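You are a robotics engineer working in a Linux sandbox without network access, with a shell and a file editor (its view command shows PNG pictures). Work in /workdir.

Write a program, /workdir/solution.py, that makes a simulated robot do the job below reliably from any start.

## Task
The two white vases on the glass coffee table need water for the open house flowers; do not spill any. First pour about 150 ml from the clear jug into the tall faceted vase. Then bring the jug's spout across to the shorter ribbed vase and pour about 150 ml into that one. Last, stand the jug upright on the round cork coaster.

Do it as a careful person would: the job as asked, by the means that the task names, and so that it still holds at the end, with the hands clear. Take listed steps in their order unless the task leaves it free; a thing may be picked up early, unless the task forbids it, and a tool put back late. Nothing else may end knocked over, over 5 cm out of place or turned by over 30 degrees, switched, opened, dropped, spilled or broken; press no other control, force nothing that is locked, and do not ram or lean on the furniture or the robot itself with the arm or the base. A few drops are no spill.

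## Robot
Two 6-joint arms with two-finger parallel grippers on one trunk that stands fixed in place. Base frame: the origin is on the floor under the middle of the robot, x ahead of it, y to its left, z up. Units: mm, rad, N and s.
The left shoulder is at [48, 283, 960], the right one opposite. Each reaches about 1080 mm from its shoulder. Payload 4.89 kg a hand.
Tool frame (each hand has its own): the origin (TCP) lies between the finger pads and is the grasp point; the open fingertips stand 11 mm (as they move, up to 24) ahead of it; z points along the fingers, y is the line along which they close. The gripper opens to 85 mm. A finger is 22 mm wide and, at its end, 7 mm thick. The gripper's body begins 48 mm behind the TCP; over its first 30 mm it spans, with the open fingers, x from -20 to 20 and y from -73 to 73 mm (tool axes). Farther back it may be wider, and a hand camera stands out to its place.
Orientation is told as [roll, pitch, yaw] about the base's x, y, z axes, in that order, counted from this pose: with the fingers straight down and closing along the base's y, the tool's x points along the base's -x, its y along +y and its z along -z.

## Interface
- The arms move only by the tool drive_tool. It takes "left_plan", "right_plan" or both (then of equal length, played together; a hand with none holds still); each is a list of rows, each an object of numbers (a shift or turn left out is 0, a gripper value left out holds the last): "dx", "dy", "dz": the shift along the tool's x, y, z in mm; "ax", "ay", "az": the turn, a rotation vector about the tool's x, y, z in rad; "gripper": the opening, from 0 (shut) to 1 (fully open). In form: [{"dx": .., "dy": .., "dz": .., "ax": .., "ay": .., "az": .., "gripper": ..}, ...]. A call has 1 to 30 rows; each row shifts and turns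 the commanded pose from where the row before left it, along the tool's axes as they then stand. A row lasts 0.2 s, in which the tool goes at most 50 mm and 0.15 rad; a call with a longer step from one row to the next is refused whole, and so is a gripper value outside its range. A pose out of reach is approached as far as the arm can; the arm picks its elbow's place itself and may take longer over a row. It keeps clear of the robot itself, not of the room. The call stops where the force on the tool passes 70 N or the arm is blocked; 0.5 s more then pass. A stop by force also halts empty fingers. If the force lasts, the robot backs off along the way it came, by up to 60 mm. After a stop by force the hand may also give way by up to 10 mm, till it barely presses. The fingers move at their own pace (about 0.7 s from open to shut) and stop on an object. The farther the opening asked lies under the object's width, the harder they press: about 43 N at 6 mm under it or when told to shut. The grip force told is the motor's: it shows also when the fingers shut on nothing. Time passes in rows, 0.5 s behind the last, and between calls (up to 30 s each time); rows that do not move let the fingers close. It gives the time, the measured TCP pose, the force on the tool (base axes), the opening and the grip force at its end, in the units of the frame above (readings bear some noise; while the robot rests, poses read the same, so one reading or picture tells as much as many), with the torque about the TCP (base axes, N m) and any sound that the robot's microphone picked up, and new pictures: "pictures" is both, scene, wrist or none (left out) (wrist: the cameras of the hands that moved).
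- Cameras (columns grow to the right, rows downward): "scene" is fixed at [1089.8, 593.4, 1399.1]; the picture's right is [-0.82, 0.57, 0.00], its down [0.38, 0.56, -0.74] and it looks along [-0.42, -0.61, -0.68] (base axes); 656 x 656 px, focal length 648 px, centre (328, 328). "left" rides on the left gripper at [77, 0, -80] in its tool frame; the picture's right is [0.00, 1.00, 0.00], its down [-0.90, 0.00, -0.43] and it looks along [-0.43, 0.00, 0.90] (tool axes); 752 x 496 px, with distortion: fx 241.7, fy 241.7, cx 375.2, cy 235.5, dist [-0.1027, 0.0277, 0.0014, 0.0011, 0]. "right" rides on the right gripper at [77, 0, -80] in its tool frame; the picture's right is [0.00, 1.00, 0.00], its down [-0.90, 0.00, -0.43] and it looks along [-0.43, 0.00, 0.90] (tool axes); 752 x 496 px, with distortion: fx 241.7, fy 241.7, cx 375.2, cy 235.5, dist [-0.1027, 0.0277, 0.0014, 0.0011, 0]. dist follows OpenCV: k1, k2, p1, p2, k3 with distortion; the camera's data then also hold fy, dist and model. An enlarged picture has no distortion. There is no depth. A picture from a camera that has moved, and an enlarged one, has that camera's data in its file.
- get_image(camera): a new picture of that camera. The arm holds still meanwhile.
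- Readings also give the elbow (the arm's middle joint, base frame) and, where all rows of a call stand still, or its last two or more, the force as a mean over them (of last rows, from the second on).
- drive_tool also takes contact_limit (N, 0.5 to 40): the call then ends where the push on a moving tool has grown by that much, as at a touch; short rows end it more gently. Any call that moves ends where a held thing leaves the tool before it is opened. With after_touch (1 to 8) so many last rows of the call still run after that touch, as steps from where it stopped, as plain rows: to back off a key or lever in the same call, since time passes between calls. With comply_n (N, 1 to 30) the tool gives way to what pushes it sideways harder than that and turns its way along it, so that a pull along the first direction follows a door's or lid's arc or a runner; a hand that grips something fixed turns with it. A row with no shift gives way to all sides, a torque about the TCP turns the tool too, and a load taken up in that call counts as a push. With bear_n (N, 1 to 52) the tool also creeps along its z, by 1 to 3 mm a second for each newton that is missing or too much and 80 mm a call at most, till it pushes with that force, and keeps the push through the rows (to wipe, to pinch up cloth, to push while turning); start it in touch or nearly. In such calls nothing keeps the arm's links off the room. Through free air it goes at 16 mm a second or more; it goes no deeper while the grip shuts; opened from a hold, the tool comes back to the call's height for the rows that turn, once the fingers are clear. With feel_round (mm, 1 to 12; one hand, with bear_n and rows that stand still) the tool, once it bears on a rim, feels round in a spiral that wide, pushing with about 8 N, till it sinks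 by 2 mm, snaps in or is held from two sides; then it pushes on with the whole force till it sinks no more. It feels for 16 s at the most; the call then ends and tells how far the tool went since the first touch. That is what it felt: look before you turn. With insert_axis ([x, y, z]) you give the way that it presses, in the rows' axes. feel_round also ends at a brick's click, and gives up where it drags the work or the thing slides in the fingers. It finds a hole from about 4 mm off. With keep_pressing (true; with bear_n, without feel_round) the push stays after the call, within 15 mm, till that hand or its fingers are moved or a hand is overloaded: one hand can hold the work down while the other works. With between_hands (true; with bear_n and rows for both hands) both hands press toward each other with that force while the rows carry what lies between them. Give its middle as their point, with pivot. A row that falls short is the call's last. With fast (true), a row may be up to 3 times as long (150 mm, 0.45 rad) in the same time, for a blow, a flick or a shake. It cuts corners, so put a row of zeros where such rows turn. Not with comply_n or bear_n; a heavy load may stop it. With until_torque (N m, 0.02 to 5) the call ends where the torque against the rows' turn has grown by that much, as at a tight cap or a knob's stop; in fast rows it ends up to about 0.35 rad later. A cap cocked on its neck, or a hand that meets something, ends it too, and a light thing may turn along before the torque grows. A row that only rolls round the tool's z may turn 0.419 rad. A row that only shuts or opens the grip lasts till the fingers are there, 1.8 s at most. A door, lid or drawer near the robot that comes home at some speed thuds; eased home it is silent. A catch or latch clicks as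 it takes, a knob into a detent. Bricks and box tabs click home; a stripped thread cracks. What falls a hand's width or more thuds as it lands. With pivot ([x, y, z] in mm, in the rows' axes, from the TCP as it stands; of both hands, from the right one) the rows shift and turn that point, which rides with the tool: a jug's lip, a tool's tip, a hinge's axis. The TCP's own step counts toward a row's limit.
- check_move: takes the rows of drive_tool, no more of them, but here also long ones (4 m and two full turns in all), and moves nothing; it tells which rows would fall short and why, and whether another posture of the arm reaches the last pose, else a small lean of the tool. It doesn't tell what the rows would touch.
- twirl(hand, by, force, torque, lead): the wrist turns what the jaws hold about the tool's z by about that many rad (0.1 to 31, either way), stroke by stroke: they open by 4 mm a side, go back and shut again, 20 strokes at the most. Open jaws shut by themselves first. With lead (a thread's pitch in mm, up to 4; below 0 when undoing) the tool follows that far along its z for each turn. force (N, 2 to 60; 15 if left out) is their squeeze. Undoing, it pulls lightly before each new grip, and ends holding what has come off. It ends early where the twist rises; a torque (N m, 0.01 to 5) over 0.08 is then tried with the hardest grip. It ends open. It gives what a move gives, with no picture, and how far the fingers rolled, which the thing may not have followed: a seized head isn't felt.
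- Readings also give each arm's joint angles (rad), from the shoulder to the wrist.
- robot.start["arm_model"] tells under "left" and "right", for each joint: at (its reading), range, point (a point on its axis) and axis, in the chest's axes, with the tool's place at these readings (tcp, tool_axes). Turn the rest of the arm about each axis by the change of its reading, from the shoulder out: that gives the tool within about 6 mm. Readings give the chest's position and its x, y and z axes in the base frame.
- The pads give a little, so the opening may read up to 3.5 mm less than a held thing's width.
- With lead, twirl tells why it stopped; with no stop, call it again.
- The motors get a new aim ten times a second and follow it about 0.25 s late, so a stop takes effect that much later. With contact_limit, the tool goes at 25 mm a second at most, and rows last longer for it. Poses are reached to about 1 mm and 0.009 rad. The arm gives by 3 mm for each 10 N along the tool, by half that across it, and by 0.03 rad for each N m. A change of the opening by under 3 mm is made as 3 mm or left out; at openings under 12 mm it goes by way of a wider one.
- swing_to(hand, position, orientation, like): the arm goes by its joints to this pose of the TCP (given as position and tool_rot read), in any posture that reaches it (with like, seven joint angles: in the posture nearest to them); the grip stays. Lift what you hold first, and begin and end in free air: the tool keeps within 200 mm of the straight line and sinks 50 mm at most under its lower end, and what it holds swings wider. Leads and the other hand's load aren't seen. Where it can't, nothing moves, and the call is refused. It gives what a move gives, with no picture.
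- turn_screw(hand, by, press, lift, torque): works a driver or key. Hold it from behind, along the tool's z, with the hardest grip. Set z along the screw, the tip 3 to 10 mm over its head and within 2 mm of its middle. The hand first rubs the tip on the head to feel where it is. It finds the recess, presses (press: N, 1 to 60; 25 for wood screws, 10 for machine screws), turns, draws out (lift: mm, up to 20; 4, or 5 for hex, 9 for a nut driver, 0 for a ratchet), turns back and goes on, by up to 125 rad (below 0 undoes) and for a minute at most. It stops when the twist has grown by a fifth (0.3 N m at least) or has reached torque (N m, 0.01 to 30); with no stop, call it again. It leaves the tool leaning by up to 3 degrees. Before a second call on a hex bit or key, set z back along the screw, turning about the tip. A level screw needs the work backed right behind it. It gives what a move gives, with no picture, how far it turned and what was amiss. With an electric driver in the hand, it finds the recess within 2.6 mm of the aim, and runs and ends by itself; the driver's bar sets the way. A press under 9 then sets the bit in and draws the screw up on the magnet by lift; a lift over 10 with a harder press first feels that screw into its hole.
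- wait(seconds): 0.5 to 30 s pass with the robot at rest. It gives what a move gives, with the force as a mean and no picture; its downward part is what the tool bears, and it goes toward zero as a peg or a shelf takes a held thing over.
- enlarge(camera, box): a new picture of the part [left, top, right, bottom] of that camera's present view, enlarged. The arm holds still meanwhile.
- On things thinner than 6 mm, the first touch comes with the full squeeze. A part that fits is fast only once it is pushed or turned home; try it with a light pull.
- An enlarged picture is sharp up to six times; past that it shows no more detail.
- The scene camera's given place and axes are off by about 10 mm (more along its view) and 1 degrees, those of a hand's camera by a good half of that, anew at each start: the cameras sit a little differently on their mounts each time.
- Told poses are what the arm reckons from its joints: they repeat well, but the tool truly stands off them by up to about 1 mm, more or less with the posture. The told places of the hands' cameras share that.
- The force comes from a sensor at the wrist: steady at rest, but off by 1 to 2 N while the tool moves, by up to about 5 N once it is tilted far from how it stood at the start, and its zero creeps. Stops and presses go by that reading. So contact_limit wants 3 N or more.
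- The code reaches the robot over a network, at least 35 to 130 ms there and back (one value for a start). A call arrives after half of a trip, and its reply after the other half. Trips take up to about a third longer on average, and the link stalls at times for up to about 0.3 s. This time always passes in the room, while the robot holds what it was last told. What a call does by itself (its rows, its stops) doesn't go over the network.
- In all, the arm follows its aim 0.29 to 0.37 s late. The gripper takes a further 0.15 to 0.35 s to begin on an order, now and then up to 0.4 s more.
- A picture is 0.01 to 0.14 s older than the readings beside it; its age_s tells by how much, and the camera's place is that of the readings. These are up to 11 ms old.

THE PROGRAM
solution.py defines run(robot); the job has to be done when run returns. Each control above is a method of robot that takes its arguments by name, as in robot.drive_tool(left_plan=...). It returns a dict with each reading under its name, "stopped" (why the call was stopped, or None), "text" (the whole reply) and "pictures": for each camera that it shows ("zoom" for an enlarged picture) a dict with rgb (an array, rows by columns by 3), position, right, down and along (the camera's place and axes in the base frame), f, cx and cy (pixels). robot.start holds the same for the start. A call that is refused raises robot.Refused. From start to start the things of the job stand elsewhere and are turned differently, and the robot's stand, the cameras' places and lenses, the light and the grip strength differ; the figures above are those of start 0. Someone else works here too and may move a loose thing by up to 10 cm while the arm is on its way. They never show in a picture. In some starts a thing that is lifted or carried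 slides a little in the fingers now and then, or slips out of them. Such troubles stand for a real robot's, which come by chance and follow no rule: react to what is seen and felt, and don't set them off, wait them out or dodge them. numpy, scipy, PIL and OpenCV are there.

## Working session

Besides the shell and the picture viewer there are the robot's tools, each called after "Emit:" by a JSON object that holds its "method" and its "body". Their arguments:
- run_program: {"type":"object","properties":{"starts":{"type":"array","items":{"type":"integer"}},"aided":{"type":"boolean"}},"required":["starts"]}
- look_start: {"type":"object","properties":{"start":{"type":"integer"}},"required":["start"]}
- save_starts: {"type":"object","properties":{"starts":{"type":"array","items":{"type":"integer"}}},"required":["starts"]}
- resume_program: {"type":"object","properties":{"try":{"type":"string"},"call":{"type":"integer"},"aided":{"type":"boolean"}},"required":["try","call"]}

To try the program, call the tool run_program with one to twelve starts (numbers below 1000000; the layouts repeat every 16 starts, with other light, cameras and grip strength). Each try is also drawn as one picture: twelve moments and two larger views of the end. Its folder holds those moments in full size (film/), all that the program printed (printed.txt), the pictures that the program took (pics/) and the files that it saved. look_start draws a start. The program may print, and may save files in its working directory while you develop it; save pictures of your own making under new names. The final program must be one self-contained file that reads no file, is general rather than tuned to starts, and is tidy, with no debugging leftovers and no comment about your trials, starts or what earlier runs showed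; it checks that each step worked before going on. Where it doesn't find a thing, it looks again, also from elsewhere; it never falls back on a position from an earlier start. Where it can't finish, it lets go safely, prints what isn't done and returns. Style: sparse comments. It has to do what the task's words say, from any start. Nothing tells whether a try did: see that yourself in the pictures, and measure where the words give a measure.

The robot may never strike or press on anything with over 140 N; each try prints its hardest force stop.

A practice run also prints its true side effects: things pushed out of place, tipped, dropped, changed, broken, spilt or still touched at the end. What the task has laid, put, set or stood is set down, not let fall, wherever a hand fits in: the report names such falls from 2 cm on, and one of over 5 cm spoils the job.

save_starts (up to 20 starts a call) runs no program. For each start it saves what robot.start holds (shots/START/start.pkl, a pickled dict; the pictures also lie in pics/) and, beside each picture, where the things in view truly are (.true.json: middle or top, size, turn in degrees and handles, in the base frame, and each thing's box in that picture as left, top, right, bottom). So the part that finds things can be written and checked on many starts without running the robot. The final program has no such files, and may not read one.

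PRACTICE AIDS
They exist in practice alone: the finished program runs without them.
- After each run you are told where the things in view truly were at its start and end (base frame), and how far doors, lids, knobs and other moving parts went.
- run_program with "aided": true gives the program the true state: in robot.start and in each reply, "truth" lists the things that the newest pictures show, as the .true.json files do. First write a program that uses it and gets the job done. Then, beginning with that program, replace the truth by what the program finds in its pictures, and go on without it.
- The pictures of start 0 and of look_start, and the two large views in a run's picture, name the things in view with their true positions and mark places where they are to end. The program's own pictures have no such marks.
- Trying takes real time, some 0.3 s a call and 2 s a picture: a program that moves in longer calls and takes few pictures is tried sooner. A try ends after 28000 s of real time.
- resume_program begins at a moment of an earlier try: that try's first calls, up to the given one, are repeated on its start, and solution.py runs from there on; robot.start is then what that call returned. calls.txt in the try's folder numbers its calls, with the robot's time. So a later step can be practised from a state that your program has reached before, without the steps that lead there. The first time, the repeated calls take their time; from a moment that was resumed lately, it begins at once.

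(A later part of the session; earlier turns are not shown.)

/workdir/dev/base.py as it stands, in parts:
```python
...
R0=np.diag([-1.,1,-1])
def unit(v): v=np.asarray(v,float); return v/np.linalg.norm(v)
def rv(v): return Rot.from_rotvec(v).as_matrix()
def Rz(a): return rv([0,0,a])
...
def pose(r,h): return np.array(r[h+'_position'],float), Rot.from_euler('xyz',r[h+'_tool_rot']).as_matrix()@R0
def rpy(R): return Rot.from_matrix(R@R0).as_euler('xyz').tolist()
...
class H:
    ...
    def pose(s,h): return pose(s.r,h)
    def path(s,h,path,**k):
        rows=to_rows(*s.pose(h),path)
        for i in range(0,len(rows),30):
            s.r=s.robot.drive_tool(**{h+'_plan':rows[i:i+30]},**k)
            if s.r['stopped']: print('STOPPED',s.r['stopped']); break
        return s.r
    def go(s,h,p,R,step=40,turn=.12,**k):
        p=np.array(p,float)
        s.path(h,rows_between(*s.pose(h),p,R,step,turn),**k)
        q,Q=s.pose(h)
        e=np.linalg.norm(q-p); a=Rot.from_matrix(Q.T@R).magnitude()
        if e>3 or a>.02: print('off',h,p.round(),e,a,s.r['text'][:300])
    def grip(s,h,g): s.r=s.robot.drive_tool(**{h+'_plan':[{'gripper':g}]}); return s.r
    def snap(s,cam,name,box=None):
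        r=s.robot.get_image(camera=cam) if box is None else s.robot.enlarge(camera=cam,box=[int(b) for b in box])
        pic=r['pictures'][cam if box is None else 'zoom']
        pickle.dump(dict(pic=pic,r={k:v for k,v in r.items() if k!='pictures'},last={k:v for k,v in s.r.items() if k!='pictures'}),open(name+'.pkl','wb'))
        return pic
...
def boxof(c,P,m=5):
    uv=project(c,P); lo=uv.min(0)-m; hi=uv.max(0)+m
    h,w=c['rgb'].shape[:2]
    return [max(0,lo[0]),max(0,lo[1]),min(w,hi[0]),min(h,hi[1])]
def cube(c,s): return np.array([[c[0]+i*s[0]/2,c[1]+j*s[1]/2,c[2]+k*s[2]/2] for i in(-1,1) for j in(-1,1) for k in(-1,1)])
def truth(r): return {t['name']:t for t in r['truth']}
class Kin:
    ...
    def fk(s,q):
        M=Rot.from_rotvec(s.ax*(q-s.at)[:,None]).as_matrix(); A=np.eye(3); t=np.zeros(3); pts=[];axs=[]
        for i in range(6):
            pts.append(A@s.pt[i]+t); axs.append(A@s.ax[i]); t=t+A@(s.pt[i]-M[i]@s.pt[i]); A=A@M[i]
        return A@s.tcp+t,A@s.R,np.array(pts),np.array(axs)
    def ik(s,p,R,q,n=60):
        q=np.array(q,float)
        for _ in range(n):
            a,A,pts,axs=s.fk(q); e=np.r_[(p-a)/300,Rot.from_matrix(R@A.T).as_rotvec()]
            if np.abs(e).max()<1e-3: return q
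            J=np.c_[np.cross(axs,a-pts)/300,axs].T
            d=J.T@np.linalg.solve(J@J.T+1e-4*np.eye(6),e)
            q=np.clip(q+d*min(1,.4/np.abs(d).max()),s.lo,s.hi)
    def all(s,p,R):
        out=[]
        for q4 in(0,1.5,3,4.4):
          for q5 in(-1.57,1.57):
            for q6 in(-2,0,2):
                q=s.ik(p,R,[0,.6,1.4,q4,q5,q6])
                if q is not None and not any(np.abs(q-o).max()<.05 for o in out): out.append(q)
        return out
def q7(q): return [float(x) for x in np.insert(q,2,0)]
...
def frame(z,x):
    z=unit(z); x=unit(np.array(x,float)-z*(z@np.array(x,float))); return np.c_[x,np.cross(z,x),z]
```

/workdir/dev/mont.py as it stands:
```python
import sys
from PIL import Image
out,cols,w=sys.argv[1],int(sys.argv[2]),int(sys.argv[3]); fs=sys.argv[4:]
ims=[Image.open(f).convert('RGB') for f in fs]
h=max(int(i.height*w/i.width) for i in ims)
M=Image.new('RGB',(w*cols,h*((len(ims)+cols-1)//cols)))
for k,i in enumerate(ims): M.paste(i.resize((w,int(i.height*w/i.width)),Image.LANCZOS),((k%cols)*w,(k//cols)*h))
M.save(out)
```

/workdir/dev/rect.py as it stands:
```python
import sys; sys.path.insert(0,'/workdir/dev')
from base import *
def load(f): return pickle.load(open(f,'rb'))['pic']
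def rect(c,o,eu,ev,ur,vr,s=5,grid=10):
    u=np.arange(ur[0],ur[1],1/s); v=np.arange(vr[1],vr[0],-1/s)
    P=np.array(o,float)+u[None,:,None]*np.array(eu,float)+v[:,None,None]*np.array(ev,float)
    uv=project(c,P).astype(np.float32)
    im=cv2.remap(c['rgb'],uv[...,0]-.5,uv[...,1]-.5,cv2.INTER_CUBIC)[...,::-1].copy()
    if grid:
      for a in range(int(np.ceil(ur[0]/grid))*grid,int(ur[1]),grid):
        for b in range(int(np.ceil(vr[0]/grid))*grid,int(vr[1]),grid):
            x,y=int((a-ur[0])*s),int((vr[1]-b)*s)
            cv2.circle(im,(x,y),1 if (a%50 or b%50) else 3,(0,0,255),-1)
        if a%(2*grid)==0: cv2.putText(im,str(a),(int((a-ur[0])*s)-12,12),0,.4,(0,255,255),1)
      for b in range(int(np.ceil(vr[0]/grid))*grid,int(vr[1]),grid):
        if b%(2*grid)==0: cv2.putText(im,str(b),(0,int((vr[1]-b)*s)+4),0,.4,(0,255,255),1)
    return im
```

```bash
cd /workdir && cat > dev/e2.py <<'E'
np.set_printoptions(precision=2,suppress=True,linewidth=150)
def run(robot):
    h=H(robot); T=truth(robot.start); j=T['water jug']
    yaw=np.radians(j['yaw'])+np.pi; RJ=Rz(yaw); O=np.array(j['centre'])+RJ@[24.5,0,-105]
    x=j['centre'][0]; mode={756:'B',715:'A45',727:'A90',654:'A0',581:'Btop'}[int(x)]
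    hand,G,RG={'B':('left',[-106,0,140],frame([0,-1,0],[0,0,1])),
      'Btop':('left',[-92,0,172],frame([0,-1,0],[1,0,1])),
      'A45':('right',[-98,0,160],frame([1,0,-1],[0,0,1])),
      'A0':('right',[-104,0,140],frame([1,0,-.1],[0,0,1])),
      'A90':('left',[-103,0,148],frame([0,0,-1],[1,0,0]))}[mode]
    p=O+RJ@np.array(G,float); R=RJ@RG; k=Kin(robot.start,hand)
    pre=p-R[:,2]*90; up=pre+[0,0,220]
    qs=k.all(pre,R); q=max(qs,key=lambda q:k.fk(q)[2][3,2]); q=k.ik(up,R,q); print(mode,q)
    if hand=='right': h.go('left',np.array([500,450,1050.]),R0)
    h.r=robot.swing_to(hand=hand,position=up.tolist(),orientation=rpy(R),like=q7(q)); h.grip(hand,.6)
    def rep(n,pic=True):
        r=h.r=robot.wait(seconds=2)
        print(n,r['time_s'],*[r[hand+'_'+a] for a in('position','tool_rot','force','wrist_torque','opening','gripper_force')])
        if pic:
            t=truth(robot.get_image(camera='scene')).get('water jug'); print('    ',t and (t['centre'],t['yaw'],t['tilt'],t['foot_top_z']))
    h.go(hand,pre,R); h.go(hand,p,R,step=15); rep('at')
    h.grip(hand,0); rep('shut')
    h.go(hand,p+[0,0,100],R,step=8); rep('lifted'); robot.get_image(camera=hand); rep('again'); print(h.r['text'])
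    for a in (15,30,45,30,0):
        h.go(hand,p+[0,0,100+a],rv(RJ[:,1]*np.radians(a))@R,turn=.05); rep('tilt %d'%a)
    h.go(hand,p,R,step=5,contact_limit=10); rep('down')
    h.grip(hand,.6); h.go(hand,pre,R); rep('off')
E
cat dev/base.py dev/e2.py > solution.py
```

```text
(no output)
```

Emit:
{"method": "run_program", "body": {"starts": [1,8,12,5,10], "aided": true}}

```text
start 1: the program ran to its end; ended at 62 s after 37 calls; force stops 0; side effects: none; picture: runs/003_start1/film.png
truly, at the start (base frame, mm): water jug middle [756.0, 206.0, 565.0], turned -90.0 degrees; tall faceted vase middle [1043.0, 187.0, 603.0], turned -90.0 degrees; ribbed vase middle [948.0, 76.0, 561.0], turned -90.0 degrees; coaster top [726.0, 10.0, 466.0], turned -90.0 degrees
truly, at the end (base frame, mm): water jug middle [731.0, 187.0, 565.0], turned -111.0 degrees; tall faceted vase middle [1043.0, 187.0, 603.0], turned -90.0 degrees; ribbed vase middle [948.0, 76.0, 561.0], turned -90.0 degrees; coaster top [726.0, 10.0, 466.0], turned -90.0 degrees; coaster middle [726.0, 10.0, 463.0], turned -90.0 degrees; glass coffee table middle [988.0, 165.0, 236.0], turned -90.0 degrees; grey tray middle [1011.0, 100.0, 482.0], turned -123.0 degrees
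truly, parts that move: boxwood sprigs turns from -10 (shut) to 10 (open) degrees: 0 at the start, 0 to 0.1 on the way, 0.1 at the end
[756.0, 194.0, 648.0], -90.0, 14, [525.0, 771.0])
time_s: 25.9
left_position: [756.8, 124.6, 699.2]
left_tool_rot: [1.294, 1.564, -1.852]
left_force: [1.9, -0.2, -14.0]
left_mean force: [1.82, -0.25, -14.15]
left_wrist_torque: [-1.32, 0.2, -0.06]
left_opening: 18.5
left_gripper_force: 36.8
left_joint angles: [0.325, 1.077, 0.0, 1.67, 1.175, -1.892, 0.007]
left_elbow: [412.2, 293.9, 1162.0]
right_position: [640.3, -105.6, 989.0]
right_tool_rot: [0.0, 0.0, 0.0]
right_force: [0.0, -0.1, -0.2]
right_mean force: [-0.13, -0.25, -0.14]
right_wrist_torque: [0.01, 0.0, 0.0]
right_opening: 85.1
right_gripper_force: 0.0
right_joint angles: [0.291, 0.417, 0.0, 1.459, 1.874, 1.571, 0.291]
right_elbow: [223.0, -364.1, 1349.0]
chest position: [0.2, 0.3, 960.1]
chest axes: [[1.0, 0.0, -0.0004], [0.0, 1.0, -0.0001], [0.0004, 0.0001, 1.0]]
tilt 15 30.7 [756.6, 124.3, 715.5] [1.565, 1.312, -1.569] [1.6, -0.2, -14.2] [-0.95, 0.18, -0.04] 18.5 36.9
     ([755.0, 178.0, 648.0], -89.0, 28, [514.0, 783.0])
tilt 30 35.2 [755.6, 124.2, 729.7] [1.571, 1.047, -1.571] [2.1, -0.4, -13.8] [-0.71, 0.26, 0.0] 16.5 36.6
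     ([755.0, 167.0, 654.0], -90.0, 37, [518.0, 791.0])
tilt 45 39.8 [756.2, 124.3, 745.4] [1.573, 0.791, -1.571] [1.8, 0.0, -14.1] [-0.45, 0.19, -0.07] 14.9 36.9
     ([756.0, 155.0, 663.0], -90.0, 46, [527.0, 799.0])
tilt 30 44.5 [756.1, 124.2, 730.3] [1.569, 1.038, -1.572] [1.7, -0.4, -13.6] [-0.84, 0.29, 0.0] 14.9 36.8
     ([755.0, 174.0, 658.0], -90.0, 32, [522.0, 794.0])
tilt 0 50.2 [756.1, 125.2, 699.7] [-1.433, 1.564, 1.709] [1.7, -0.7, -13.4] [-1.32, 0.28, 0.02] 18.8 36.9
     ([755.0, 195.0, 649.0], -90.0, 13, [526.0, 771.0])
STOPPED stopped in row 17 (left hand): the force on the tool changed by as much as was asked; the commanded pose now lies on the row's line, as far along as the tool got
off left [756. 124. 600.] 28.418655844356866 0.010804008596273534 time_s: 54.3
left_position: [756.5, 123.6, 628.4]
left_tool_rot: [-1.503, 1.56, 1.639]
left_force: [2.4, 0.0, -13.2]
left_wrist_torque: [-1.24, 0.16, -0.08]
left_opening: 18.5
left_gripper_force: 36.8
left_joint angles: [0.328, 1.234, 0.0, 1.585, 1.248, -1.899, -0.01]
left_elbow: [436.9, 283.9, 1101
down 56.9 [756.1, 123.5, 629.0] [-1.167, 1.565, 1.974] [2.1, -0.5, -12.8] [-1.11, 0.1, 0.01] 18.5 36.9
     ([755.0, 194.0, 579.0], -89.0, 13, [457.0, 701.0])
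off 62.3 [667.3, 125.5, 598.4] [-1.295, 1.568, 1.838] [2.3, -0.2, 1.4] [-0.12, 0.26, -0.03] 51.5 0.1
     ([731.0, 187.0, 565.0], -111.0, 0, [460.0, 670.0])

start 8: the program crashed; ended at 1 s after 1 calls; force stops 0; side effects: none; picture: runs/003_start8/film.png
truly, at the start (base frame, mm): water jug middle [715.0, 206.0, 565.0], turned -90.0 degrees; tall faceted vase middle [1002.0, 187.0, 603.0], turned -90.0 degrees; ribbed vase middle [907.0, 76.0, 561.0], turned -90.0 degrees; coaster top [680.0, -20.0, 466.0], turned 180.0 degrees
truly, at the end (base frame, mm): water jug middle [715.0, 206.0, 565.0], turned -90.0 degrees; tall faceted vase middle [1002.0, 187.0, 603.0], turned -90.0 degrees; ribbed vase middle [907.0, 76.0, 561.0], turned -90.0 degrees; coaster top [680.0, -20.0, 466.0], turned 180.0 degrees
A45 None
Traceback (most recent call last):
  File "solution.py", line 106, in run
    h.r=robot.swing_to(hand=hand,position=up.tolist(),orientation=rpy(R),like=q7(q)); h.grip(hand,.6)
                                                                              ~~^^^
  File "solution.py", line 88, in q7
    def q7(q): return [float(x) for x in np.insert(q,2,0)]
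                                         ~~~~~~~~~^^^^^^^
IndexError: index 2 is out of bounds for axis 0 with size 1

start 12: the program ran to its end; ended at 59 s after 37 calls; force stops 0; side effects: jug tipped; spilled 607 ml or g; something was spilt; picture: runs/003_start12/film.png
truly, at the start (base frame, mm): water jug middle [727.0, 206.0, 565.0], turned -90.0 degrees; tall faceted vase middle [1014.0, 187.0, 603.0], turned -90.0 degrees; ribbed vase middle [919.0, 76.0, 561.0], turned -90.0 degrees; coaster top [707.0, -69.0, 466.0], turned 3.0 degrees
truly, at the end (base frame, mm): water jug middle [834.0, 214.0, 516.0], turned -6.0 degrees; tall faceted vase middle [1014.0, 187.0, 603.0], turned -90.0 degrees; ribbed vase middle [919.0, 76.0, 561.0], turned -90.0 degrees; coaster top [707.0, -69.0, 466.0], turned 3.0 degrees; coaster middle [707.0, -69.0, 463.0], turned 3.0 degrees; grey tray middle [982.0, 100.0, 482.0], turned -123.0 degrees; glass coffee table middle [959.0, 165.0, 236.0], turned -90.0 degrees; wire star middle [987.0, -195.0, 600.0], turned -90.0 degrees; boxwood sprigs middle [1005.0, 446.0, 648.0], turned to 0.2 degrees (shut -10.0, open 10.0)
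truly, parts that move: boxwood sprigs turns from -10 (shut) to 10 (open) degrees: 0 at the start, 0 to 0.2 on the way, 0.2 at the end
  ([727.0, 148.0, 604.0], -90.0, 60, [476.0, 733.0])
time_s: 24.1
left_position: [726.3, 128.3, 706.1]
left_tool_rot: [0.002, -0.003, -1.571]
left_force: [0.1, 0.7, -14.8]
left_mean force: [-0.13, 0.39, -14.78]
left_wrist_torque: [-0.13, 0.04, -0.01]
left_opening: 20.9
left_gripper_force: 32.2
left_joint angles: [0.227, 0.904, 0.0, 1.442, 2.351, 1.567, -1.344]
left_elbow: [384.1, 338.0, 1223.1]
right_position: [590.3, -156.1, 1070.2]
right_tool_rot: [0.0, 0.002, 0.0]
right_force: [0.1, 0.1, 0.0]
right_mean force: [0.01, 0.07, -0.01]
right_wrist_torque: [-0.01, 0.01, 0.0]
right_opening: 85.3
right_gripper_force: 0.1
right_joint angles: [0.234, 0.213, 0.0, 1.518, 1.731, 1.571, 0.234]
right_elbow: [145.9, -392.0, 1375.1]
chest position: [0.2, 0.0, 960.2]
chest axes: [[1.0, 0.0, -0.0004], [0.0, 1.0, -0.0001], [0.0004, 0.0001, 1.0]]
tilt 15 28.9 [727.4, 127.2, 724.9] [0.005, -0.258, -1.572] [0.9, 0.1, -14.3] [0.14, 0.16, -0.07] 20.9 32.0
     ([728.0, 134.0, 622.0], -91.0, 65, [498.0, 746.0])
tilt 30 33.5 [727.1, 127.9, 738.0] [0.0, -0.524, -1.571] [1.2, -0.1, -16.1] [0.15, 0.19, -0.13] 20.9 31.2
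     ([727.0, 128.0, 637.0], -90.0, 66, [513.0, 760.0])
tilt 45 38.1 [726.7, 127.9, 753.1] [-0.001, -0.785, -1.571] [0.1, 0.4, -16.4] [0.05, 0.07, -0.06] 20.9 32.2
     ([727.0, 124.0, 655.0], -90.0, 65, [531.0, 779.0])
tilt 30 42.7 [727.3, 127.0, 737.8] [-0.007, -0.529, -1.569] [0.8, -0.2, -15.8] [0.01, 0.12, -0.06] 20.9 31.8
     ([727.0, 136.0, 637.0], -90.0, 59, [508.0, 767.0])
tilt 0 48.3 [727.6, 127.3, 708.1] [0.004, 0.001, -1.572] [0.1, 0.0, -14.4] [-0.07, 0.01, 0.0] 20.9 32.6
     ([728.0, 148.0, 604.0], -90.0, 59, [475.0, 734.0])
STOPPED stopped in row 8 (left hand): the force on the tool changed by as much as was asked; the commanded pose now lies on the row's line, as far along as the tool got
off left [727. 128. 608.] 76.0085521503995 0.007074100948582157 time_s: 50.5
left_position: [727.7, 128.4, 684.0]
left_tool_rot: [0.007, 0.001, -1.571]
left_force: [0.8, 1.2, -10.8]
left_wrist_torque: [-0.06, -0.01, 0.02]
left_opening: 20.9
left_gripper_force: 31.9
left_joint angles: [0.229, 0.944, 0.0, 1.436, 2.386, 1.574, -1.342]
left_elbow: [394.2, 335.3, 120
down 53.1 [727.7, 127.6, 684.1] [0.004, 0.004, -1.571] [1.0, 0.9, -9.9] [-0.17, -0.1, 0.02] 20.9 31.3
     ([728.0, 151.0, 578.0], -90.0, 60, [449.0, 706.0])
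off 59.1 [726.4, 127.2, 696.0] [0.002, 0.004, -1.571] [0.1, -0.1, -0.1] [0.02, 0.03, 0.0] 50.8 0.2
     ([834.0, 214.0, 516.0], -6.0, 94, [447.0, 585.0])

start 5: the program ran to its end; ended at 59 s after 38 calls; force stops 0; side effects: jug tipped; spilled 479 ml or g; something was spilt; picture: runs/003_start5/film.png
truly, at the start (base frame, mm): water jug middle [654.0, 206.0, 565.0], turned -90.0 degrees; tall faceted vase middle [941.0, 187.0, 603.0], turned -90.0 degrees; ribbed vase middle [846.0, 76.0, 561.0], turned -90.0 degrees; coaster top [621.0, -83.0, 466.0], turned -150.0 degrees; boxwood sprigs middle [932.0, 446.0, 648.0], turned to 0.0 degrees (shut -10.0, open 10.0)
truly, at the end (base frame, mm): water jug middle [175.0, 402.0, 47.0], turned 153.0 degrees; tall faceted vase middle [941.0, 187.0, 603.0], turned -90.0 degrees; ribbed vase middle [846.0, 76.0, 561.0], turned -90.0 degrees; coaster top [621.0, -83.0, 466.0], turned -150.0 degrees; coaster middle [621.0, -83.0, 463.0], turned -150.0 degrees; grey tray middle [909.0, 100.0, 482.0], turned -123.0 degrees; glass coffee table middle [886.0, 165.0, 236.0], turned -90.0 degrees; wire star middle [914.0, -195.0, 600.0], turned -90.0 degrees
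truly, parts that move: boxwood sprigs turns from -10 (shut) to 10 (open) degrees: 0 at the start, 0 to 0.1 on the way, 0.1 at the end

     ([656.0, 149.0, 620.0], -90.0, 48, [485.0, 756.0])
time_s: 25.3
left_position: [500.2, 450.1, 1049.5]
left_tool_rot: [0.0, 0.0, 0.0]
left_force: [0.8, -0.4, -0.2]
left_mean force: [0.61, -0.4, 0.02]
left_wrist_torque: [0.05, 0.12, 0.0]
left_opening: 85.2
left_gripper_force: 0.2
left_joint angles: [-0.377, -0.147, 0.0, 1.944, 1.799, 1.571, -0.377]
left_elbow: [5.0, 390.9, 1379.9]
right_position: [655.1, 126.4, 700.0]
right_tool_rot: [-0.019, 1.464, -1.59]
right_force: [2.7, -0.1, -15.2]
right_mean force: [2.83, -0.22, -15.24]
right_wrist_torque: [0.17, 0.07, 0.46]
right_opening: 20.8
right_gripper_force: 36.5
right_joint angles: [0.272, 1.269, 0.0, 1.052, 0.372, -0.291, -0.361]
right_elbow: [449.0, -304.1, 1087.0]
chest position: [0.1, -0.0, 959.9]
chest axes: [[1.0, 0.0, -0.0003], [0.0, 1.0, -0.0001], [0.0003, 0.0001, 1.0]]
tilt 15 29.8 [653.9, 125.9, 715.4] [-0.007, 1.216, -1.572] [2.2, -0.5, -14.6] [0.18, 0.11, 0.39] 20.8 37.2
     ([654.0, 143.0, 632.0], -90.0, 53, [499.0, 765.0])
tilt 30 34.4 [654.2, 126.2, 730.4] [-0.003, 0.954, -1.573] [1.7, -0.2, -14.4] [0.2, 0.12, 0.28] 20.5 37.3
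     ([655.0, 138.0, 643.0], -90.0, 57, [513.0, 774.0])
tilt 45 38.9 [653.8, 127.1, 745.0] [0.007, 0.677, -1.569] [1.1, -0.6, -14.2] [0.04, 0.1, 0.17] 20.5 36.6
     ([655.0, 148.0, 654.0], -91.0, 52, [520.0, 788.0])
tilt 30 43.4 [654.1, 125.9, 730.0] [-0.011, 0.949, -1.58] [2.3, -0.7, -14.1] [0.1, 0.16, 0.35] 20.8 36.7
     ([654.0, 145.0, 642.0], -90.0, 53, [509.0, 775.0])
tilt 0 49.0 [653.6, 126.9, 699.1] [0.017, 1.468, -1.558] [3.3, 0.1, -14.7] [-0.03, 0.09, 0.58] 20.8 36.9
     ([654.0, 155.0, 618.0], -91.0, 46, [481.0, 754.0])
STOPPED stopped in row 9 (right hand): the force on the tool changed by as much as was asked; the commanded pose now lies on the row's line, as far along as the tool got
off right [654. 126. 600.] 68.51897547395174 0.010034322742196232 time_s: 51.4
left_position: [500.1, 450.1, 1049.5]
left_tool_rot: [0.0, 0.0, 0.0]
left_force: [0.5, -0.5, 0.1]
left_wrist_torque: [0.06, 0.09, 0.0]
left_opening: 85.2
left_gripper_force: 0.1
left_joint angles: [-0.377, -0.145, 0.0, 1.944, 1.799, 1.571, -0.377]
left_elbow: [5.0, 390.9, 1379.9]
right_
down 54.0 [653.6, 127.5, 668.7] [0.058, 1.476, -1.515] [3.2, 0.6, -12.7] [0.14, 0.02, 0.53] 20.8 36.4
     ([654.0, 155.0, 587.0], -90.0, 46, [451.0, 723.0])
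off 59.4 [655.0, 37.0, 608.9] [-0.025, 1.478, -1.591] [2.5, -0.2, -1.4] [0.25, 0.09, 0.47] 51.2 0.0
     ([175.0, 402.0, 47.0], 153.0, 94, [-50.0, 144.0])

start 10: the program ran to its end; ended at 63 s after 37 calls; force stops 0; side effects: jug is still touched; picture: runs/003_start10/film.png
truly, at the start (base frame, mm): water jug middle [581.0, 206.0, 565.0], turned -90.0 degrees; tall faceted vase middle [868.0, 187.0, 603.0], turned -90.0 degrees; ribbed vase middle [773.0, 76.0, 561.0], turned -90.0 degrees; coaster top [553.0, 22.0, 466.0], turned 99.0 degrees
truly, at the end (base frame, mm): water jug middle [522.0, 183.0, 565.0], turned -142.0 degrees; tall faceted vase middle [868.0, 187.0, 603.0], turned -90.0 degrees; ribbed vase middle [773.0, 76.0, 561.0], turned -90.0 degrees; coaster top [553.0, 22.0, 466.0], turned 99.0 degrees; coaster middle [553.0, 22.0, 463.0], turned 99.0 degrees; grey tray middle [836.0, 100.0, 482.0], turned -123.0 degrees; glass coffee table middle [813.0, 165.0, 236.0], turned -90.0 degrees
truly, parts that move: boxwood sprigs turns from -10 (shut) to 10 (open) degrees: 0 at the start, 0 to 0.1 on the way, 0.1 at the end
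, -90.0, 12, [531.0, 774.0])
time_s: 26.3
left_position: [581.1, 138.8, 731.3]
left_tool_rot: [1.571, 0.777, -1.571]
left_force: [-0.2, 2.7, -16.9]
left_mean force: [-0.25, 2.7, -16.87]
left_wrist_torque: [-0.91, -0.2, -0.44]
left_opening: 18.9
left_gripper_force: 33.9
left_joint angles: [0.445, 0.908, 0.0, 2.138, 1.475, -2.016, 0.794]
left_elbow: [359.0, 270.0, 1222.0]
right_position: [581.4, -172.4, 1035.6]
right_tool_rot: [0.002, -0.001, -0.001]
right_force: [-0.4, 0.5, 0.1]
right_mean force: [-0.42, 0.38, 0.03]
right_wrist_torque: [-0.07, -0.05, 0.0]
right_opening: 85.3
right_gripper_force: 0.0
right_joint angles: [0.208, 0.194, 0.0, 1.635, 1.829, 1.569, 0.211]
right_elbow: [137.9, -395.9, 1377.0]
chest position: [0.2, 0.2, 960.2]
chest axes: [[1.0, 0.0, -0.0003], [0.0, 1.0, -0.0001], [0.0003, 0.0001, 1.0]]
tilt 15 30.9 [581.5, 139.0, 747.2] [1.567, 0.529, -1.574] [-0.4, 2.5, -16.4] [-0.51, -0.13, -0.39] 18.1 33.6
     ([581.0, 173.0, 659.0], -90.0, 25, [527.0, 791.0])
tilt 30 35.6 [581.2, 138.7, 762.3] [1.572, 0.258, -1.564] [-0.2, 2.6, -16.8] [-0.21, -0.18, -0.42] 16.4 33.5
     ([581.0, 157.0, 669.0], -90.0, 35, [533.0, 805.0])
tilt 45 40.4 [580.8, 138.4, 776.6] [1.574, 0.0, -1.573] [-0.2, 2.7, -16.9] [0.25, -0.2, -0.42] 16.0 34.4
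     ([581.0, 134.0, 682.0], -91.0, 49, [546.0, 817.0])
tilt 30 45.1 [581.2, 138.7, 762.2] [1.567, 0.258, -1.573] [-0.4, 2.6, -15.9] [-0.22, -0.09, -0.42] 16.0 34.0
     ([580.0, 158.0, 669.0], -90.0, 35, [532.0, 805.0])
tilt 0 50.7 [581.3, 137.7, 731.5] [1.574, 0.787, -1.567] [-0.2, 2.8, -15.9] [-0.81, -0.06, -0.41] 19.1 34.3
     ([581.0, 186.0, 651.0], -90.0, 16, [525.0, 776.0])
STOPPED stopped in row 17 (left hand): the force on the tool changed by as much as was asked; the commanded pose now lies on the row's line, as far along as the tool got
off left [581. 138. 632.] 30.510489999342848 0.005451684602058046 time_s: 54.7
left_position: [581.0, 137.7, 662.5]
left_tool_rot: [1.575, 0.789, -1.565]
left_force: [0.3, 1.9, -14.5]
left_wrist_torque: [-0.79, -0.14, -0.4]
left_opening: 19.1
left_gripper_force: 33.7
left_joint angles: [0.449, 1.098, 0.0, 2.056, 1.587, -2.021, 0.782]
left_elbow: [398.2, 250.1, 115
down 57.2 [580.9, 137.7, 662.5] [1.575, 0.789, -1.567] [0.0, 2.7, -16.1] [-0.79, -0.16, -0.43] 19.1 34.4
     ([581.0, 186.0, 582.0], -90.0, 16, [457.0, 707.0])
off 62.6 [490.8, 139.7, 630.6] [1.564, 0.78, -1.583] [-0.8, -0.5, -1.5] [-0.02, -0.07, -0.42] 52.5 0.1
     ([522.0, 183.0, 565.0], -142.0, 0, [460.0, 670.0])
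```

```bash
cd /workdir && cat >> dev/base.py <<'E'
np.set_printoptions(precision=2,suppress=True,linewidth=150)
import builtins
def print(*a,**k):
    with open('log.txt','a') as f: builtins.print(*a,**k,file=f)
E
cat > dev/e3.py <<'E'
def run(robot):
    h=H(robot); T=truth(robot.start); j=T['water jug']
    yaw=np.radians(j['yaw'])+np.pi; RJ=Rz(yaw); O=np.array(j['centre'])+RJ@[24.5,0,-105]
    x=j['centre'][0]; mode={756:'B45',715:'in',727:'Blow',654:'B30',581:'Bdeep'}[int(x)]
    def fr(z,y):
        z=unit(z); y=unit(np.array(y,float)-z*(z@np.array(y,float))); return np.c_[np.cross(y,z),y,z]
    hand='left'
    G,RG,g0,g1,deep={'B45':([-106,0,136],fr([0,-1,-1],[-1,0,0]),.5,0,2),
      'B30':([-106,0,136],fr([0,-.866,-.5],[-1,0,0]),.5,0,-2),
      'in':([-71,0,128],fr([0,-1,0],[0,0,1]),.3,1,6),
      'Blow':([-93,0,92],fr([0,-1,0],[-.9,0,-.44]),.45,0,-3),
      'Bdeep':([-106,0,140],fr([0,-1,0],[-1,0,0]),.5,0,18)}[mode]
    R=RJ@RG; p=O+RJ@np.array(G,float)+deep*R[:,2]; k=Kin(robot.start,hand)
    pre=p-R[:,2]*90; up=pre+[0,0,220]
    qs=k.all(pre,R); q=max(qs,key=lambda q:k.fk(q)[2][3,2]); q=k.ik(up,R,q); print(mode,q,R[:,0])
    h.r=robot.swing_to(hand=hand,position=up.tolist(),orientation=rpy(R),like=q7(q)); h.grip(hand,g0)
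    def rep(n,pic=True):
        r=h.r=robot.wait(seconds=1)
        t=truth(robot.get_image(camera='scene')).get('water jug')
        P,Q=h.pose(hand)
        print(n,*[r[hand+'_'+a] for a in('position','mean force','wrist_torque','opening','gripper_force')],'|',t and (t['centre'],t['yaw'],t['tilt']))
        return t
    h.go(hand,pre,R); h.snap(hand,'pre'); h.go(hand,p,R,step=15); rep('at')
    h.grip(hand,g1); rep('shut'); h.snap(hand,'shut')
    h.go(hand,p+[0,0,80],R,step=8); t=rep('lifted'); h.snap(hand,'lifted')
    c=robot.start['pictures']['scene']; h.snap('scene','z',boxof(c,cube(p+[0,30,50],(200,250,250))))
    if t['tilt']<20:
      for a in (15,30,45,55,30,0):
        h.go(hand,p+[0,0,80+a],rv(RJ[:,1]*np.radians(a))@R,turn=.05); rep('tilt %d'%a)
    h.go(hand,p,R,step=3); rep('down')
    h.grip(hand,g0); h.go(hand,pre,R); rep('off')
E
cat dev/base.py dev/e3.py > solution.py
```

```text
(no output)
```

Emit:
{"method": "run_program", "body": {"starts": [1,8,12,5,10], "aided": true}}

```text
start 1: the program ran to its end; ended at 55 s after 41 calls; force stops 0; side effects: none; picture: runs/004_start1/film.png
truly, at the start (base frame, mm): water jug middle [756.0, 206.0, 565.0], turned -90.0 degrees; tall faceted vase middle [1043.0, 187.0, 603.0], turned -90.0 degrees; ribbed vase middle [948.0, 76.0, 561.0], turned -90.0 degrees; coaster top [726.0, 10.0, 466.0], turned -90.0 degrees
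truly, at the end (base frame, mm): water jug middle [753.0, 202.0, 565.0], turned -90.0 degrees; tall faceted vase middle [1043.0, 187.0, 603.0], turned -90.0 degrees; ribbed vase middle [948.0, 76.0, 561.0], turned -90.0 degrees; coaster top [726.0, 10.0, 466.0], turned -90.0 degrees; coaster middle [726.0, 10.0, 463.0], turned -90.0 degrees; grey tray middle [1011.0, 100.0, 482.0], turned -123.0 degrees; glass coffee table middle [988.0, 165.0, 236.0], turned -90.0 degrees
truly, parts that move: boxwood sprigs turns from -10 (shut) to 10 (open) degrees: 0 at the start, 0 to 0.1 on the way, 0.1 at the end

start 8: the program ran to its end; ended at 61 s after 41 calls; force stops 0; side effects: none; picture: runs/004_start8/film.png
truly, at the start (base frame, mm): water jug middle [715.0, 206.0, 565.0], turned -90.0 degrees; tall faceted vase middle [1002.0, 187.0, 603.0], turned -90.0 degrees; ribbed vase middle [907.0, 76.0, 561.0], turned -90.0 degrees; coaster top [680.0, -20.0, 466.0], turned 180.0 degrees
truly, at the end (base frame, mm): water jug middle [716.0, 206.0, 565.0], turned -85.0 degrees; tall faceted vase middle [1002.0, 187.0, 603.0], turned -90.0 degrees; ribbed vase middle [907.0, 76.0, 561.0], turned -90.0 degrees; coaster top [680.0, -20.0, 466.0], turned 180.0 degrees; coaster middle [680.0, -20.0, 463.0], turned 180.0 degrees; glass coffee table middle [947.0, 165.0, 236.0], turned -90.0 degrees; grey tray middle [970.0, 100.0, 482.0], turned -123.0 degrees
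truly, parts that move: boxwood sprigs turns from -10 (shut) to 10 (open) degrees: 0 at the start, 0 to 0.1 on the way, 0.1 at the end

start 12: the program ran to its end; ended at 57 s after 41 calls; force stops 0; side effects: none; picture: runs/004_start12/film.png
truly, at the start (base frame, mm): water jug middle [727.0, 206.0, 565.0], turned -90.0 degrees; tall faceted vase middle [1014.0, 187.0, 603.0], turned -90.0 degrees; ribbed vase middle [919.0, 76.0, 561.0], turned -90.0 degrees; coaster top [707.0, -69.0, 466.0], turned 3.0 degrees
truly, at the end (base frame, mm): water jug middle [726.0, 210.0, 565.0], turned -82.0 degrees; tall faceted vase middle [1014.0, 187.0, 603.0], turned -90.0 degrees; ribbed vase middle [919.0, 76.0, 561.0], turned -90.0 degrees; coaster top [707.0, -69.0, 466.0], turned 3.0 degrees; coaster middle [707.0, -69.0, 463.0], turned 3.0 degrees; glass coffee table middle [959.0, 165.0, 236.0], turned -90.0 degrees; grey tray middle [982.0, 100.0, 482.0], turned -123.0 degrees
truly, parts that move: boxwood sprigs turns from -10 (shut) to 10 (open) degrees: 0 at the start, 0 to 0.1 on the way, 0.1 at the end

start 5: the program ran to its end; ended at 54 s after 41 calls; force stops 0; side effects: none; picture: runs/004_start5/film.png
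truly, at the start (base frame, mm): water jug middle [654.0, 206.0, 565.0], turned -90.0 degrees; tall faceted vase middle [941.0, 187.0, 603.0], turned -90.0 degrees; ribbed vase middle [846.0, 76.0, 561.0], turned -90.0 degrees; coaster top [621.0, -83.0, 466.0], turned -150.0 degrees; boxwood sprigs middle [932.0, 446.0, 648.0], turned to 0.0 degrees (shut -10.0, open 10.0)
truly, at the end (base frame, mm): water jug middle [641.0, 203.0, 565.0], turned -84.0 degrees; tall faceted vase middle [941.0, 187.0, 603.0], turned -90.0 degrees; ribbed vase middle [846.0, 76.0, 561.0], turned -90.0 degrees; coaster top [621.0, -83.0, 466.0], turned -150.0 degrees; coaster middle [621.0, -83.0, 463.0], turned -150.0 degrees; grey tray middle [909.0, 100.0, 482.0], turned -123.0 degrees; glass coffee table middle [886.0, 165.0, 236.0], turned -90.0 degrees
truly, parts that move: boxwood sprigs turns from -10 (shut) to 10 (open) degrees: 0 at the start, 0 to 0.1 on the way, 0.1 at the end

start 10: the program ran to its end; ended at 35 s after 23 calls; force stops 0; side effects: none; picture: runs/004_start10/film.png
truly, at the start (base frame, mm): water jug middle [581.0, 206.0, 565.0], turned -90.0 degrees; tall faceted vase middle [868.0, 187.0, 603.0], turned -90.0 degrees; ribbed vase middle [773.0, 76.0, 561.0], turned -90.0 degrees; coaster top [553.0, 22.0, 466.0], turned 99.0 degrees
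truly, at the end (base frame, mm): water jug middle [579.0, 202.0, 565.0], turned -98.0 degrees; tall faceted vase middle [868.0, 187.0, 603.0], turned -90.0 degrees; ribbed vase middle [773.0, 76.0, 561.0], turned -90.0 degrees; coaster top [553.0, 22.0, 466.0], turned 99.0 degrees; coaster middle [553.0, 22.0, 463.0], turned 99.0 degrees; glass coffee table middle [813.0, 165.0, 236.0], turned -90.0 degrees; grey tray middle [836.0, 100.0, 482.0], turned -123.0 degrees
truly, parts that move: boxwood sprigs turns from -10 (shut) to 10 (open) degrees: 0 at the start, 0 to 0.1 on the way, 0.1 at the end
```

```bash
cd /workdir && cat runs/004_*/log.txt | cut -c1-170
```

```text
B45 [ 0.32  0.65  1.4  -0.33 -1.8   0.23] [ 0.71 -0.    0.71]
at [757.4, 124.5, 593.6] [1.04, 0.17, 1.2] [-0.1, 0.23, -0.04] 42.2 0.1 | ([756.0, 206.0, 565.0], -90.0, 0)
shut [756.9, 126.0, 594.4] [0.94, 3.13, 2.35] [0.77, 0.05, 0.08] 17.5 37.2 | ([756.0, 204.0, 565.0], -90.0, 0)
off left [757. 124. 675.] 2.127901639866565 0.033136720434756274 time_s: 18.7
left_position: [759.2, 124.9, 673.5]
left_tool_rot: [0.045, 0.78, -3.117]
left_force: [1.5, 0.7, -14.8]
left_wrist_torque: [-1.41, 0.1, -0.12]
left_opening: 18.5
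left_gripper_force: 34.9
left_joint angles: [0.274, 1.038, 0.0, 1.26, -0.077, -1.735, 0.215]
left_elbow: [411.0, 314.1, 1176.
lifted [759.2, 125.0, 673.6] [1.31, 0.79, -14.76] [-1.41, 0.1, -0.11] 18.5 34.6 | ([756.0, 196.0, 629.0], -91.0, 14)
tilt 15 [757.4, 124.4, 690.3] [1.49, 0.48, -14.0] [-1.04, 0.18, -0.14] 18.5 34.8 | ([754.0, 184.0, 631.0], -91.0, 26)
tilt 30 [757.1, 124.9, 704.2] [1.84, -0.07, -13.96] [-0.53, 0.21, -0.12] 18.5 35.0 | ([754.0, 167.0, 631.0], -91.0, 40)
tilt 45 [757.4, 124.7, 719.5] [1.47, -0.17, -13.23] [-0.16, 0.29, -0.13] 15.8 36.4 | ([759.0, 152.0, 639.0], -96.0, 50)
tilt 55 [757.1, 124.7, 729.5] [2.21, -0.05, -13.04] [0.14, 0.38, -0.22] 15.5 37.1 | ([759.0, 139.0, 646.0], -99.0, 59)
tilt 30 [758.3, 124.2, 704.2] [1.55, 0.32, -13.61] [-0.67, 0.26, -0.11] 15.5 36.5 | ([760.0, 172.0, 634.0], -95.0, 35)
tilt 0 [757.7, 124.2, 675.2] [1.12, 0.47, -14.19] [-1.42, 0.17, -0.08] 17.2 36.4 | ([757.0, 198.0, 634.0], -93.0, 12)
off left [757. 124. 595.] 10.012505166562631 0.047289257555040015 time_s: 49.3
left_position: [756.2, 122.4, 604.3]
left_tool_rot: [-0.063, 0.801, 3.103]
left_force: [-2.2, -6.7, 8.7]
left_wrist_torque: [0.05, -0.09, 0.1]
left_opening: 15.2
left_gripper_force: 36.4
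left_joint angles: [0.307, 1.171, 0.0, 1.208, 0.009, -1.824, 0.192]
left_elbow: [430.9, 294.8, 1125.
down [756.4, 122.2, 604.1] [-2.12, -6.53, 8.12] [0.06, -0.12, 0.1] 15.2 37.1 | ([758.0, 200.0, 571.0], -94.0, 6)
off [693.6, 126.0, 656.9] [1.54, 0.38, 0.41] [-0.08, 0.22, -0.07] 42.9 0.0 | ([753.0, 202.0, 565.0], -90.0, 0)
Bdeep [ 0.58  0.63  2.29  1.36 -2.15  0.  ] [0. 0. 1.]
at [599.0, 124.4, 600.1] [-0.48, 2.83, -1.38] [-0.01, -0.12, -0.44] 42.4 0.1 | ([581.0, 206.0, 565.0], -90.0, 0)
shut [599.3, 124.8, 600.1] [0.48, 5.02, -1.12] [0.13, -0.23, -0.49] 15.1 27.5 | ([581.0, 205.0, 565.0], -91.0, 0)
lifted [598.9, 125.3, 679.6] [-0.01, 2.72, -16.57] [-1.02, -0.39, -0.41] 18.9 26.3 | ([584.0, 189.0, 623.0], -99.0, 20)
off left [599. 124. 600.] 5.170106381884227 0.022923079660115895 time_s: 27.6
left_position: [599.2, 123.2, 605.0]
left_tool_rot: [-1.681, 1.548, 1.463]
left_force: [-1.1, -1.1, -3.2]
left_wrist_torque: [-0.21, -0.35, -0.36]
left_opening: 12.0
left_gripper_force: 27.9
left_joint angles: [0.461, 1.244, 0.0, 1.909, 1.585, -2.033, -0.023]
left_elbow: [416.9, 235.1, 
down [599.0, 123.2, 604.8] [-0.91, -1.11, -3.34] [-0.21, -0.38, -0.39] 12.0 28.6 | ([583.0, 201.0, 569.0], -97.0, 4)
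off left [509. 125. 600.] 5.270673581241749 0.038945648358451074 time_s: 33.0
left_position: [508.6, 126.4, 595.1]
left_tool_rot: [1.494, 1.532, -1.651]
left_force: [0.2, 2.6, -1.2]
left_wrist_torque: [0.01, -0.07, -0.4]
left_opening: 42.4
left_gripper_force: 0.1
left_joint angles: [0.574, 1.283, 0.0, 2.051, 1.758, -2.143, 0.04]
left_elbow: [397.9, 193.2, 1081.2]
off [508.7, 126.5, 595.1] [0.11, 2.52, -1.44] [0.01, -0.1, -0.37] 42.4 0.0 | ([579.0, 202.0, 565.0], -98.0, 0)
Blow [ 0.39  0.82  2.05  1.3  -1.96 -0.45] [-0.   -0.44  0.9 ]
at [722.5, 136.5, 552.1] [-4.17, -3.54, -3.14] [0.06, -0.75, 0.27] 38.2 0.0 | ([730.0, 207.0, 565.0], -88.0, 0)
shut [724.0, 137.8, 552.1] [0.65, 2.79, -3.8] [-0.4, -0.77, -0.11] 15.1 31.8 | ([730.0, 204.0, 566.0], -88.0, 1)
lifted [724.9, 136.5, 631.8] [-0.02, -0.18, -19.64] [-1.17, -0.76, -0.04] 23.0 32.0 | ([730.0, 206.0, 611.0], -88.0, 14)
tilt 15 [723.5, 137.4, 646.8] [0.05, -0.69, -19.46] [-0.92, -0.7, 0.06] 23.0 31.9 | ([728.0, 199.0, 607.0], -88.0, 30)
tilt 30 [723.9, 137.8, 661.9] [0.48, -0.61, -19.17] [-0.75, -0.67, 0.03] 20.2 32.0 | ([729.0, 193.0, 613.0], -88.0, 38)
tilt 45 [724.2, 137.9, 676.9] [0.53, -0.16, -19.7] [-0.66, -0.7, 0.03] 15.1 32.2 | ([729.0, 189.0, 623.0], -87.0, 42)
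tilt 55 [724.4, 137.6, 687.5] [0.48, -0.3, -18.89] [-0.49, -0.62, -0.04] 14.8 31.2 | ([729.0, 179.0, 626.0], -86.0, 51)
tilt 30 [724.4, 137.4, 661.5] [0.21, -0.2, -18.92] [-0.97, -0.64, 0.02] 15.5 31.5 | ([729.0, 200.0, 621.0], -87.0, 28)
tilt 0 [724.4, 137.6, 632.2] [0.61, -0.07, -19.06] [-1.26, -0.69, -0.06] 19.4 31.9 | ([726.0, 209.0, 617.0], -85.0, 8)
off left [724. 138. 552.] 16.32207094703363 0.028955414724269508 time_s: 49.9
left_position: [728.4, 131.2, 566.4]
left_tool_rot: [-1.625, 1.103, 1.513]
left_force: [1.0, -14.0, 20.2]
left_wrist_torque: [-0.75, -0.84, -0.07]
left_opening: 14.8
left_gripper_force: 31.5
left_joint angles: [0.328, 1.372, 0.0, 1.573, 1.398, -1.89, -0.475]
left_elbow: [451.9, 279.0, 1
down [728.3, 131.3, 566.3] [0.78, -13.96, 20.16] [-0.73, -0.86, -0.05] 14.8 32.2 | ([725.0, 204.0, 567.0], -81.0, 4)
off left [634. 138. 552.] 14.261837188805629 0.03514781621321101 time_s: 55.3
left_position: [630.0, 143.3, 539.6]
left_tool_rot: [-1.502, 1.135, 1.633]
left_force: [0.4, 0.0, -4.2]
left_wrist_torque: [-0.01, -0.66, -0.07]
left_opening: 38.2
left_gripper_force: 0.2
left_joint angles: [0.384, 1.386, 0.0, 1.773, 1.557, -1.957, -0.422]
left_elbow: [445.1, 256.9, 103
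off [630.1, 143.4, 539.8] [0.51, -0.21, -4.15] [-0.02, -0.61, -0.03] 38.5 0.0 | ([726.0, 210.0, 565.0], -82.0, 0)
B30 [ 0.45  0.44  1.92  0.22 -1.96  0.24] [ 0.5  -0.    0.87]
at [652.8, 124.8, 597.5] [0.73, 0.69, 1.07] [-0.02, 0.17, -0.08] 42.5 0.1 | ([654.0, 206.0, 565.0], -90.0, 0)
shut [652.6, 125.7, 597.9] [1.3, 3.56, 2.69] [0.59, 0.11, 0.08] 15.2 36.1 | ([654.0, 205.0, 565.0], -90.0, 0)
off left [652. 124. 677.] 0.8719328554469569 0.02151315579883084 time_s: 17.9
left_position: [652.6, 125.2, 676.6]
left_tool_rot: [0.043, 1.047, -3.105]
left_force: [1.4, 0.8, -13.1]
left_wrist_torque: [-1.08, -0.08, -0.11]
left_opening: 17.2
left_gripper_force: 37.0
left_joint angles: [0.37, 0.888, 0.0, 1.761, 0.527, -1.878, 0.209]
left_elbow: [365.0, 294.0, 122
lifted [652.8, 124.9, 675.8] [1.13, 0.5, -12.82] [-1.03, -0.07, -0.04] 17.2 36.4 | ([641.0, 195.0, 629.0], -82.0, 12)
tilt 15 [652.3, 124.8, 692.3] [1.25, 0.58, -12.71] [-0.78, -0.04, -0.05] 16.8 36.7 | ([643.0, 183.0, 631.0], -83.0, 25)
tilt 30 [651.8, 124.7, 707.0] [1.11, 0.72, -12.63] [-0.54, 0.04, -0.15] 15.5 36.6 | ([645.0, 170.0, 635.0], -83.0, 36)
tilt 45 [652.1, 124.6, 721.9] [1.14, 0.63, -12.9] [-0.19, 0.03, -0.17] 15.2 35.9 | ([647.0, 152.0, 641.0], -82.0, 49)
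tilt 55 [652.3, 123.7, 732.3] [0.99, 0.77, -13.17] [0.05, -0.01, -0.21] 15.2 37.0 | ([647.0, 137.0, 648.0], -80.0, 59)
tilt 30 [652.1, 124.9, 706.9] [1.12, 1.0, -12.4] [-0.6, 0.09, -0.21] 15.2 36.8 | ([646.0, 172.0, 635.0], -84.0, 34)
tilt 0 [652.6, 124.2, 677.4] [1.41, 0.92, -11.84] [-1.14, 0.16, -0.15] 16.8 36.5 | ([642.0, 196.0, 633.0], -81.0, 10)
off left [652. 124. 597.] 4.275281884596735 0.052551277927050964 time_s: 48.2
left_position: [652.1, 123.0, 601.0]
left_tool_rot: [-0.105, 1.046, 3.051]
left_force: [0.6, -3.6, 4.5]
left_wrist_torque: [0.55, 0.22, -0.02]
left_opening: 15.2
left_gripper_force: 37.0
left_joint angles: [0.393, 1.059, 0.0, 1.684, 0.609, -1.932, 0.161]
left_elbow: [400.0, 272.1, 1168.
down [652.1, 123.0, 600.9] [0.7, -3.59, 4.67] [0.59, 0.22, 0.03] 15.2 37.2 | ([642.0, 200.0, 567.0], -81.0, 2)
off [574.6, 125.8, 641.5] [1.28, 1.0, 1.03] [-0.03, 0.22, -0.14] 42.8 0.0 | ([641.0, 203.0, 565.0], -84.0, 0)
in [ 0.34  0.71  2.12  1.26 -1.92  1.57] [0. 1. 0.]
at [721.9, 159.6, 587.7] [1.71, -2.94, -0.12] [0.18, 0.08, 0.44] 25.2 0.1 | ([715.0, 206.0, 565.0], -90.0, 0)
shut [721.9, 160.2, 586.7] [2.24, -1.23, -4.44] [0.69, 0.02, 0.31] 78.8 0.1 | ([714.0, 205.0, 565.0], -91.0, 0)
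off left [721. 160. 668.] 2.0832666655999295 0.03806415654494119 time_s: 22.8
left_position: [720.2, 161.2, 667.1]
left_tool_rot: [1.573, -0.038, -1.571]
left_force: [1.3, -2.7, -14.4]
left_wrist_torque: [-0.66, -0.04, 0.4]
left_opening: 80.3
left_gripper_force: 0.0
left_joint angles: [0.279, 1.114, 0.0, 1.791, 1.335, -1.85, 1.609]
left_elbow: [425.0, 308.1, 1148
lifted [720.3, 161.2, 667.1] [1.57, -2.79, -14.6] [-0.67, -0.05, 0.42] 80.6 0.0 | ([711.0, 205.0, 643.0], -90.0, 4)
tilt 15 [721.2, 158.6, 682.4] [1.97, -3.11, -15.0] [-0.48, -0.14, 0.47] 80.6 0.1 | ([712.0, 196.0, 649.0], -90.0, 16)
tilt 30 [721.3, 158.8, 698.1] [1.89, -2.62, -14.99] [-0.18, -0.07, 0.41] 81.7 0.1 | ([712.0, 187.0, 657.0], -89.0, 31)
tilt 45 [720.8, 160.2, 712.7] [1.65, -2.87, -15.65] [0.1, -0.22, 0.42] 84.2 0.0 | ([711.0, 176.0, 665.0], -89.0, 46)
tilt 55 [721.6, 158.8, 723.2] [1.93, -2.64, -14.95] [0.26, -0.09, 0.37] 84.2 0.0 | ([711.0, 166.0, 673.0], -89.0, 56)
tilt 30 [720.7, 159.5, 698.0] [1.42, -2.76, -14.72] [-0.16, -0.05, 0.44] 84.2 0.1 | ([710.0, 186.0, 655.0], -89.0, 32)
tilt 0 [720.2, 160.3, 667.6] [2.05, -3.15, -14.52] [-0.7, -0.01, 0.48] 85.0 0.2 | ([710.0, 205.0, 643.0], -89.0, 2)
down [719.9, 161.0, 590.2] [2.54, -3.94, -11.69] [-0.48, -0.08, 0.44] 85.0 0.0 | ([710.0, 206.0, 567.0], -90.0, 1)
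off [631.0, 159.6, 588.0] [1.71, -2.86, -0.62] [0.2, 0.0, 0.41] 25.6 0.1 | ([716.0, 206.0, 565.0], -85.0, 0)
```

```bash
cd /workdir && ls runs/004_start8/pics | grep png | tr '\n' ' '; python3 - <<'E'
import sys; sys.path.insert(0,'dev')
from rect import *
d='runs/004_start8/'
for n in('pre','shut','lifted','z'): cv2.imwrite(f'pics/t_{n}.png',load(d+n+'.pkl')['rgb'][...,::-1])
E
python3 dev/mont.py pics/m.png 2 700 pics/t_pre.png pics/t_lifted.png pics/t_z.png runs/004_start8/film/07*
```

```text
000_left.png 000_right.png 000_scene.png 005_left.png 009_scene.png 013_scene.png 014_left.png 017_scene.png 018_left.png 019_zoom.png 022_scene.png 025_scene.png 028_scene.png 031_scene.png 034_scene.png 037_scene.png 041_scene.png 046_scene.png 
```

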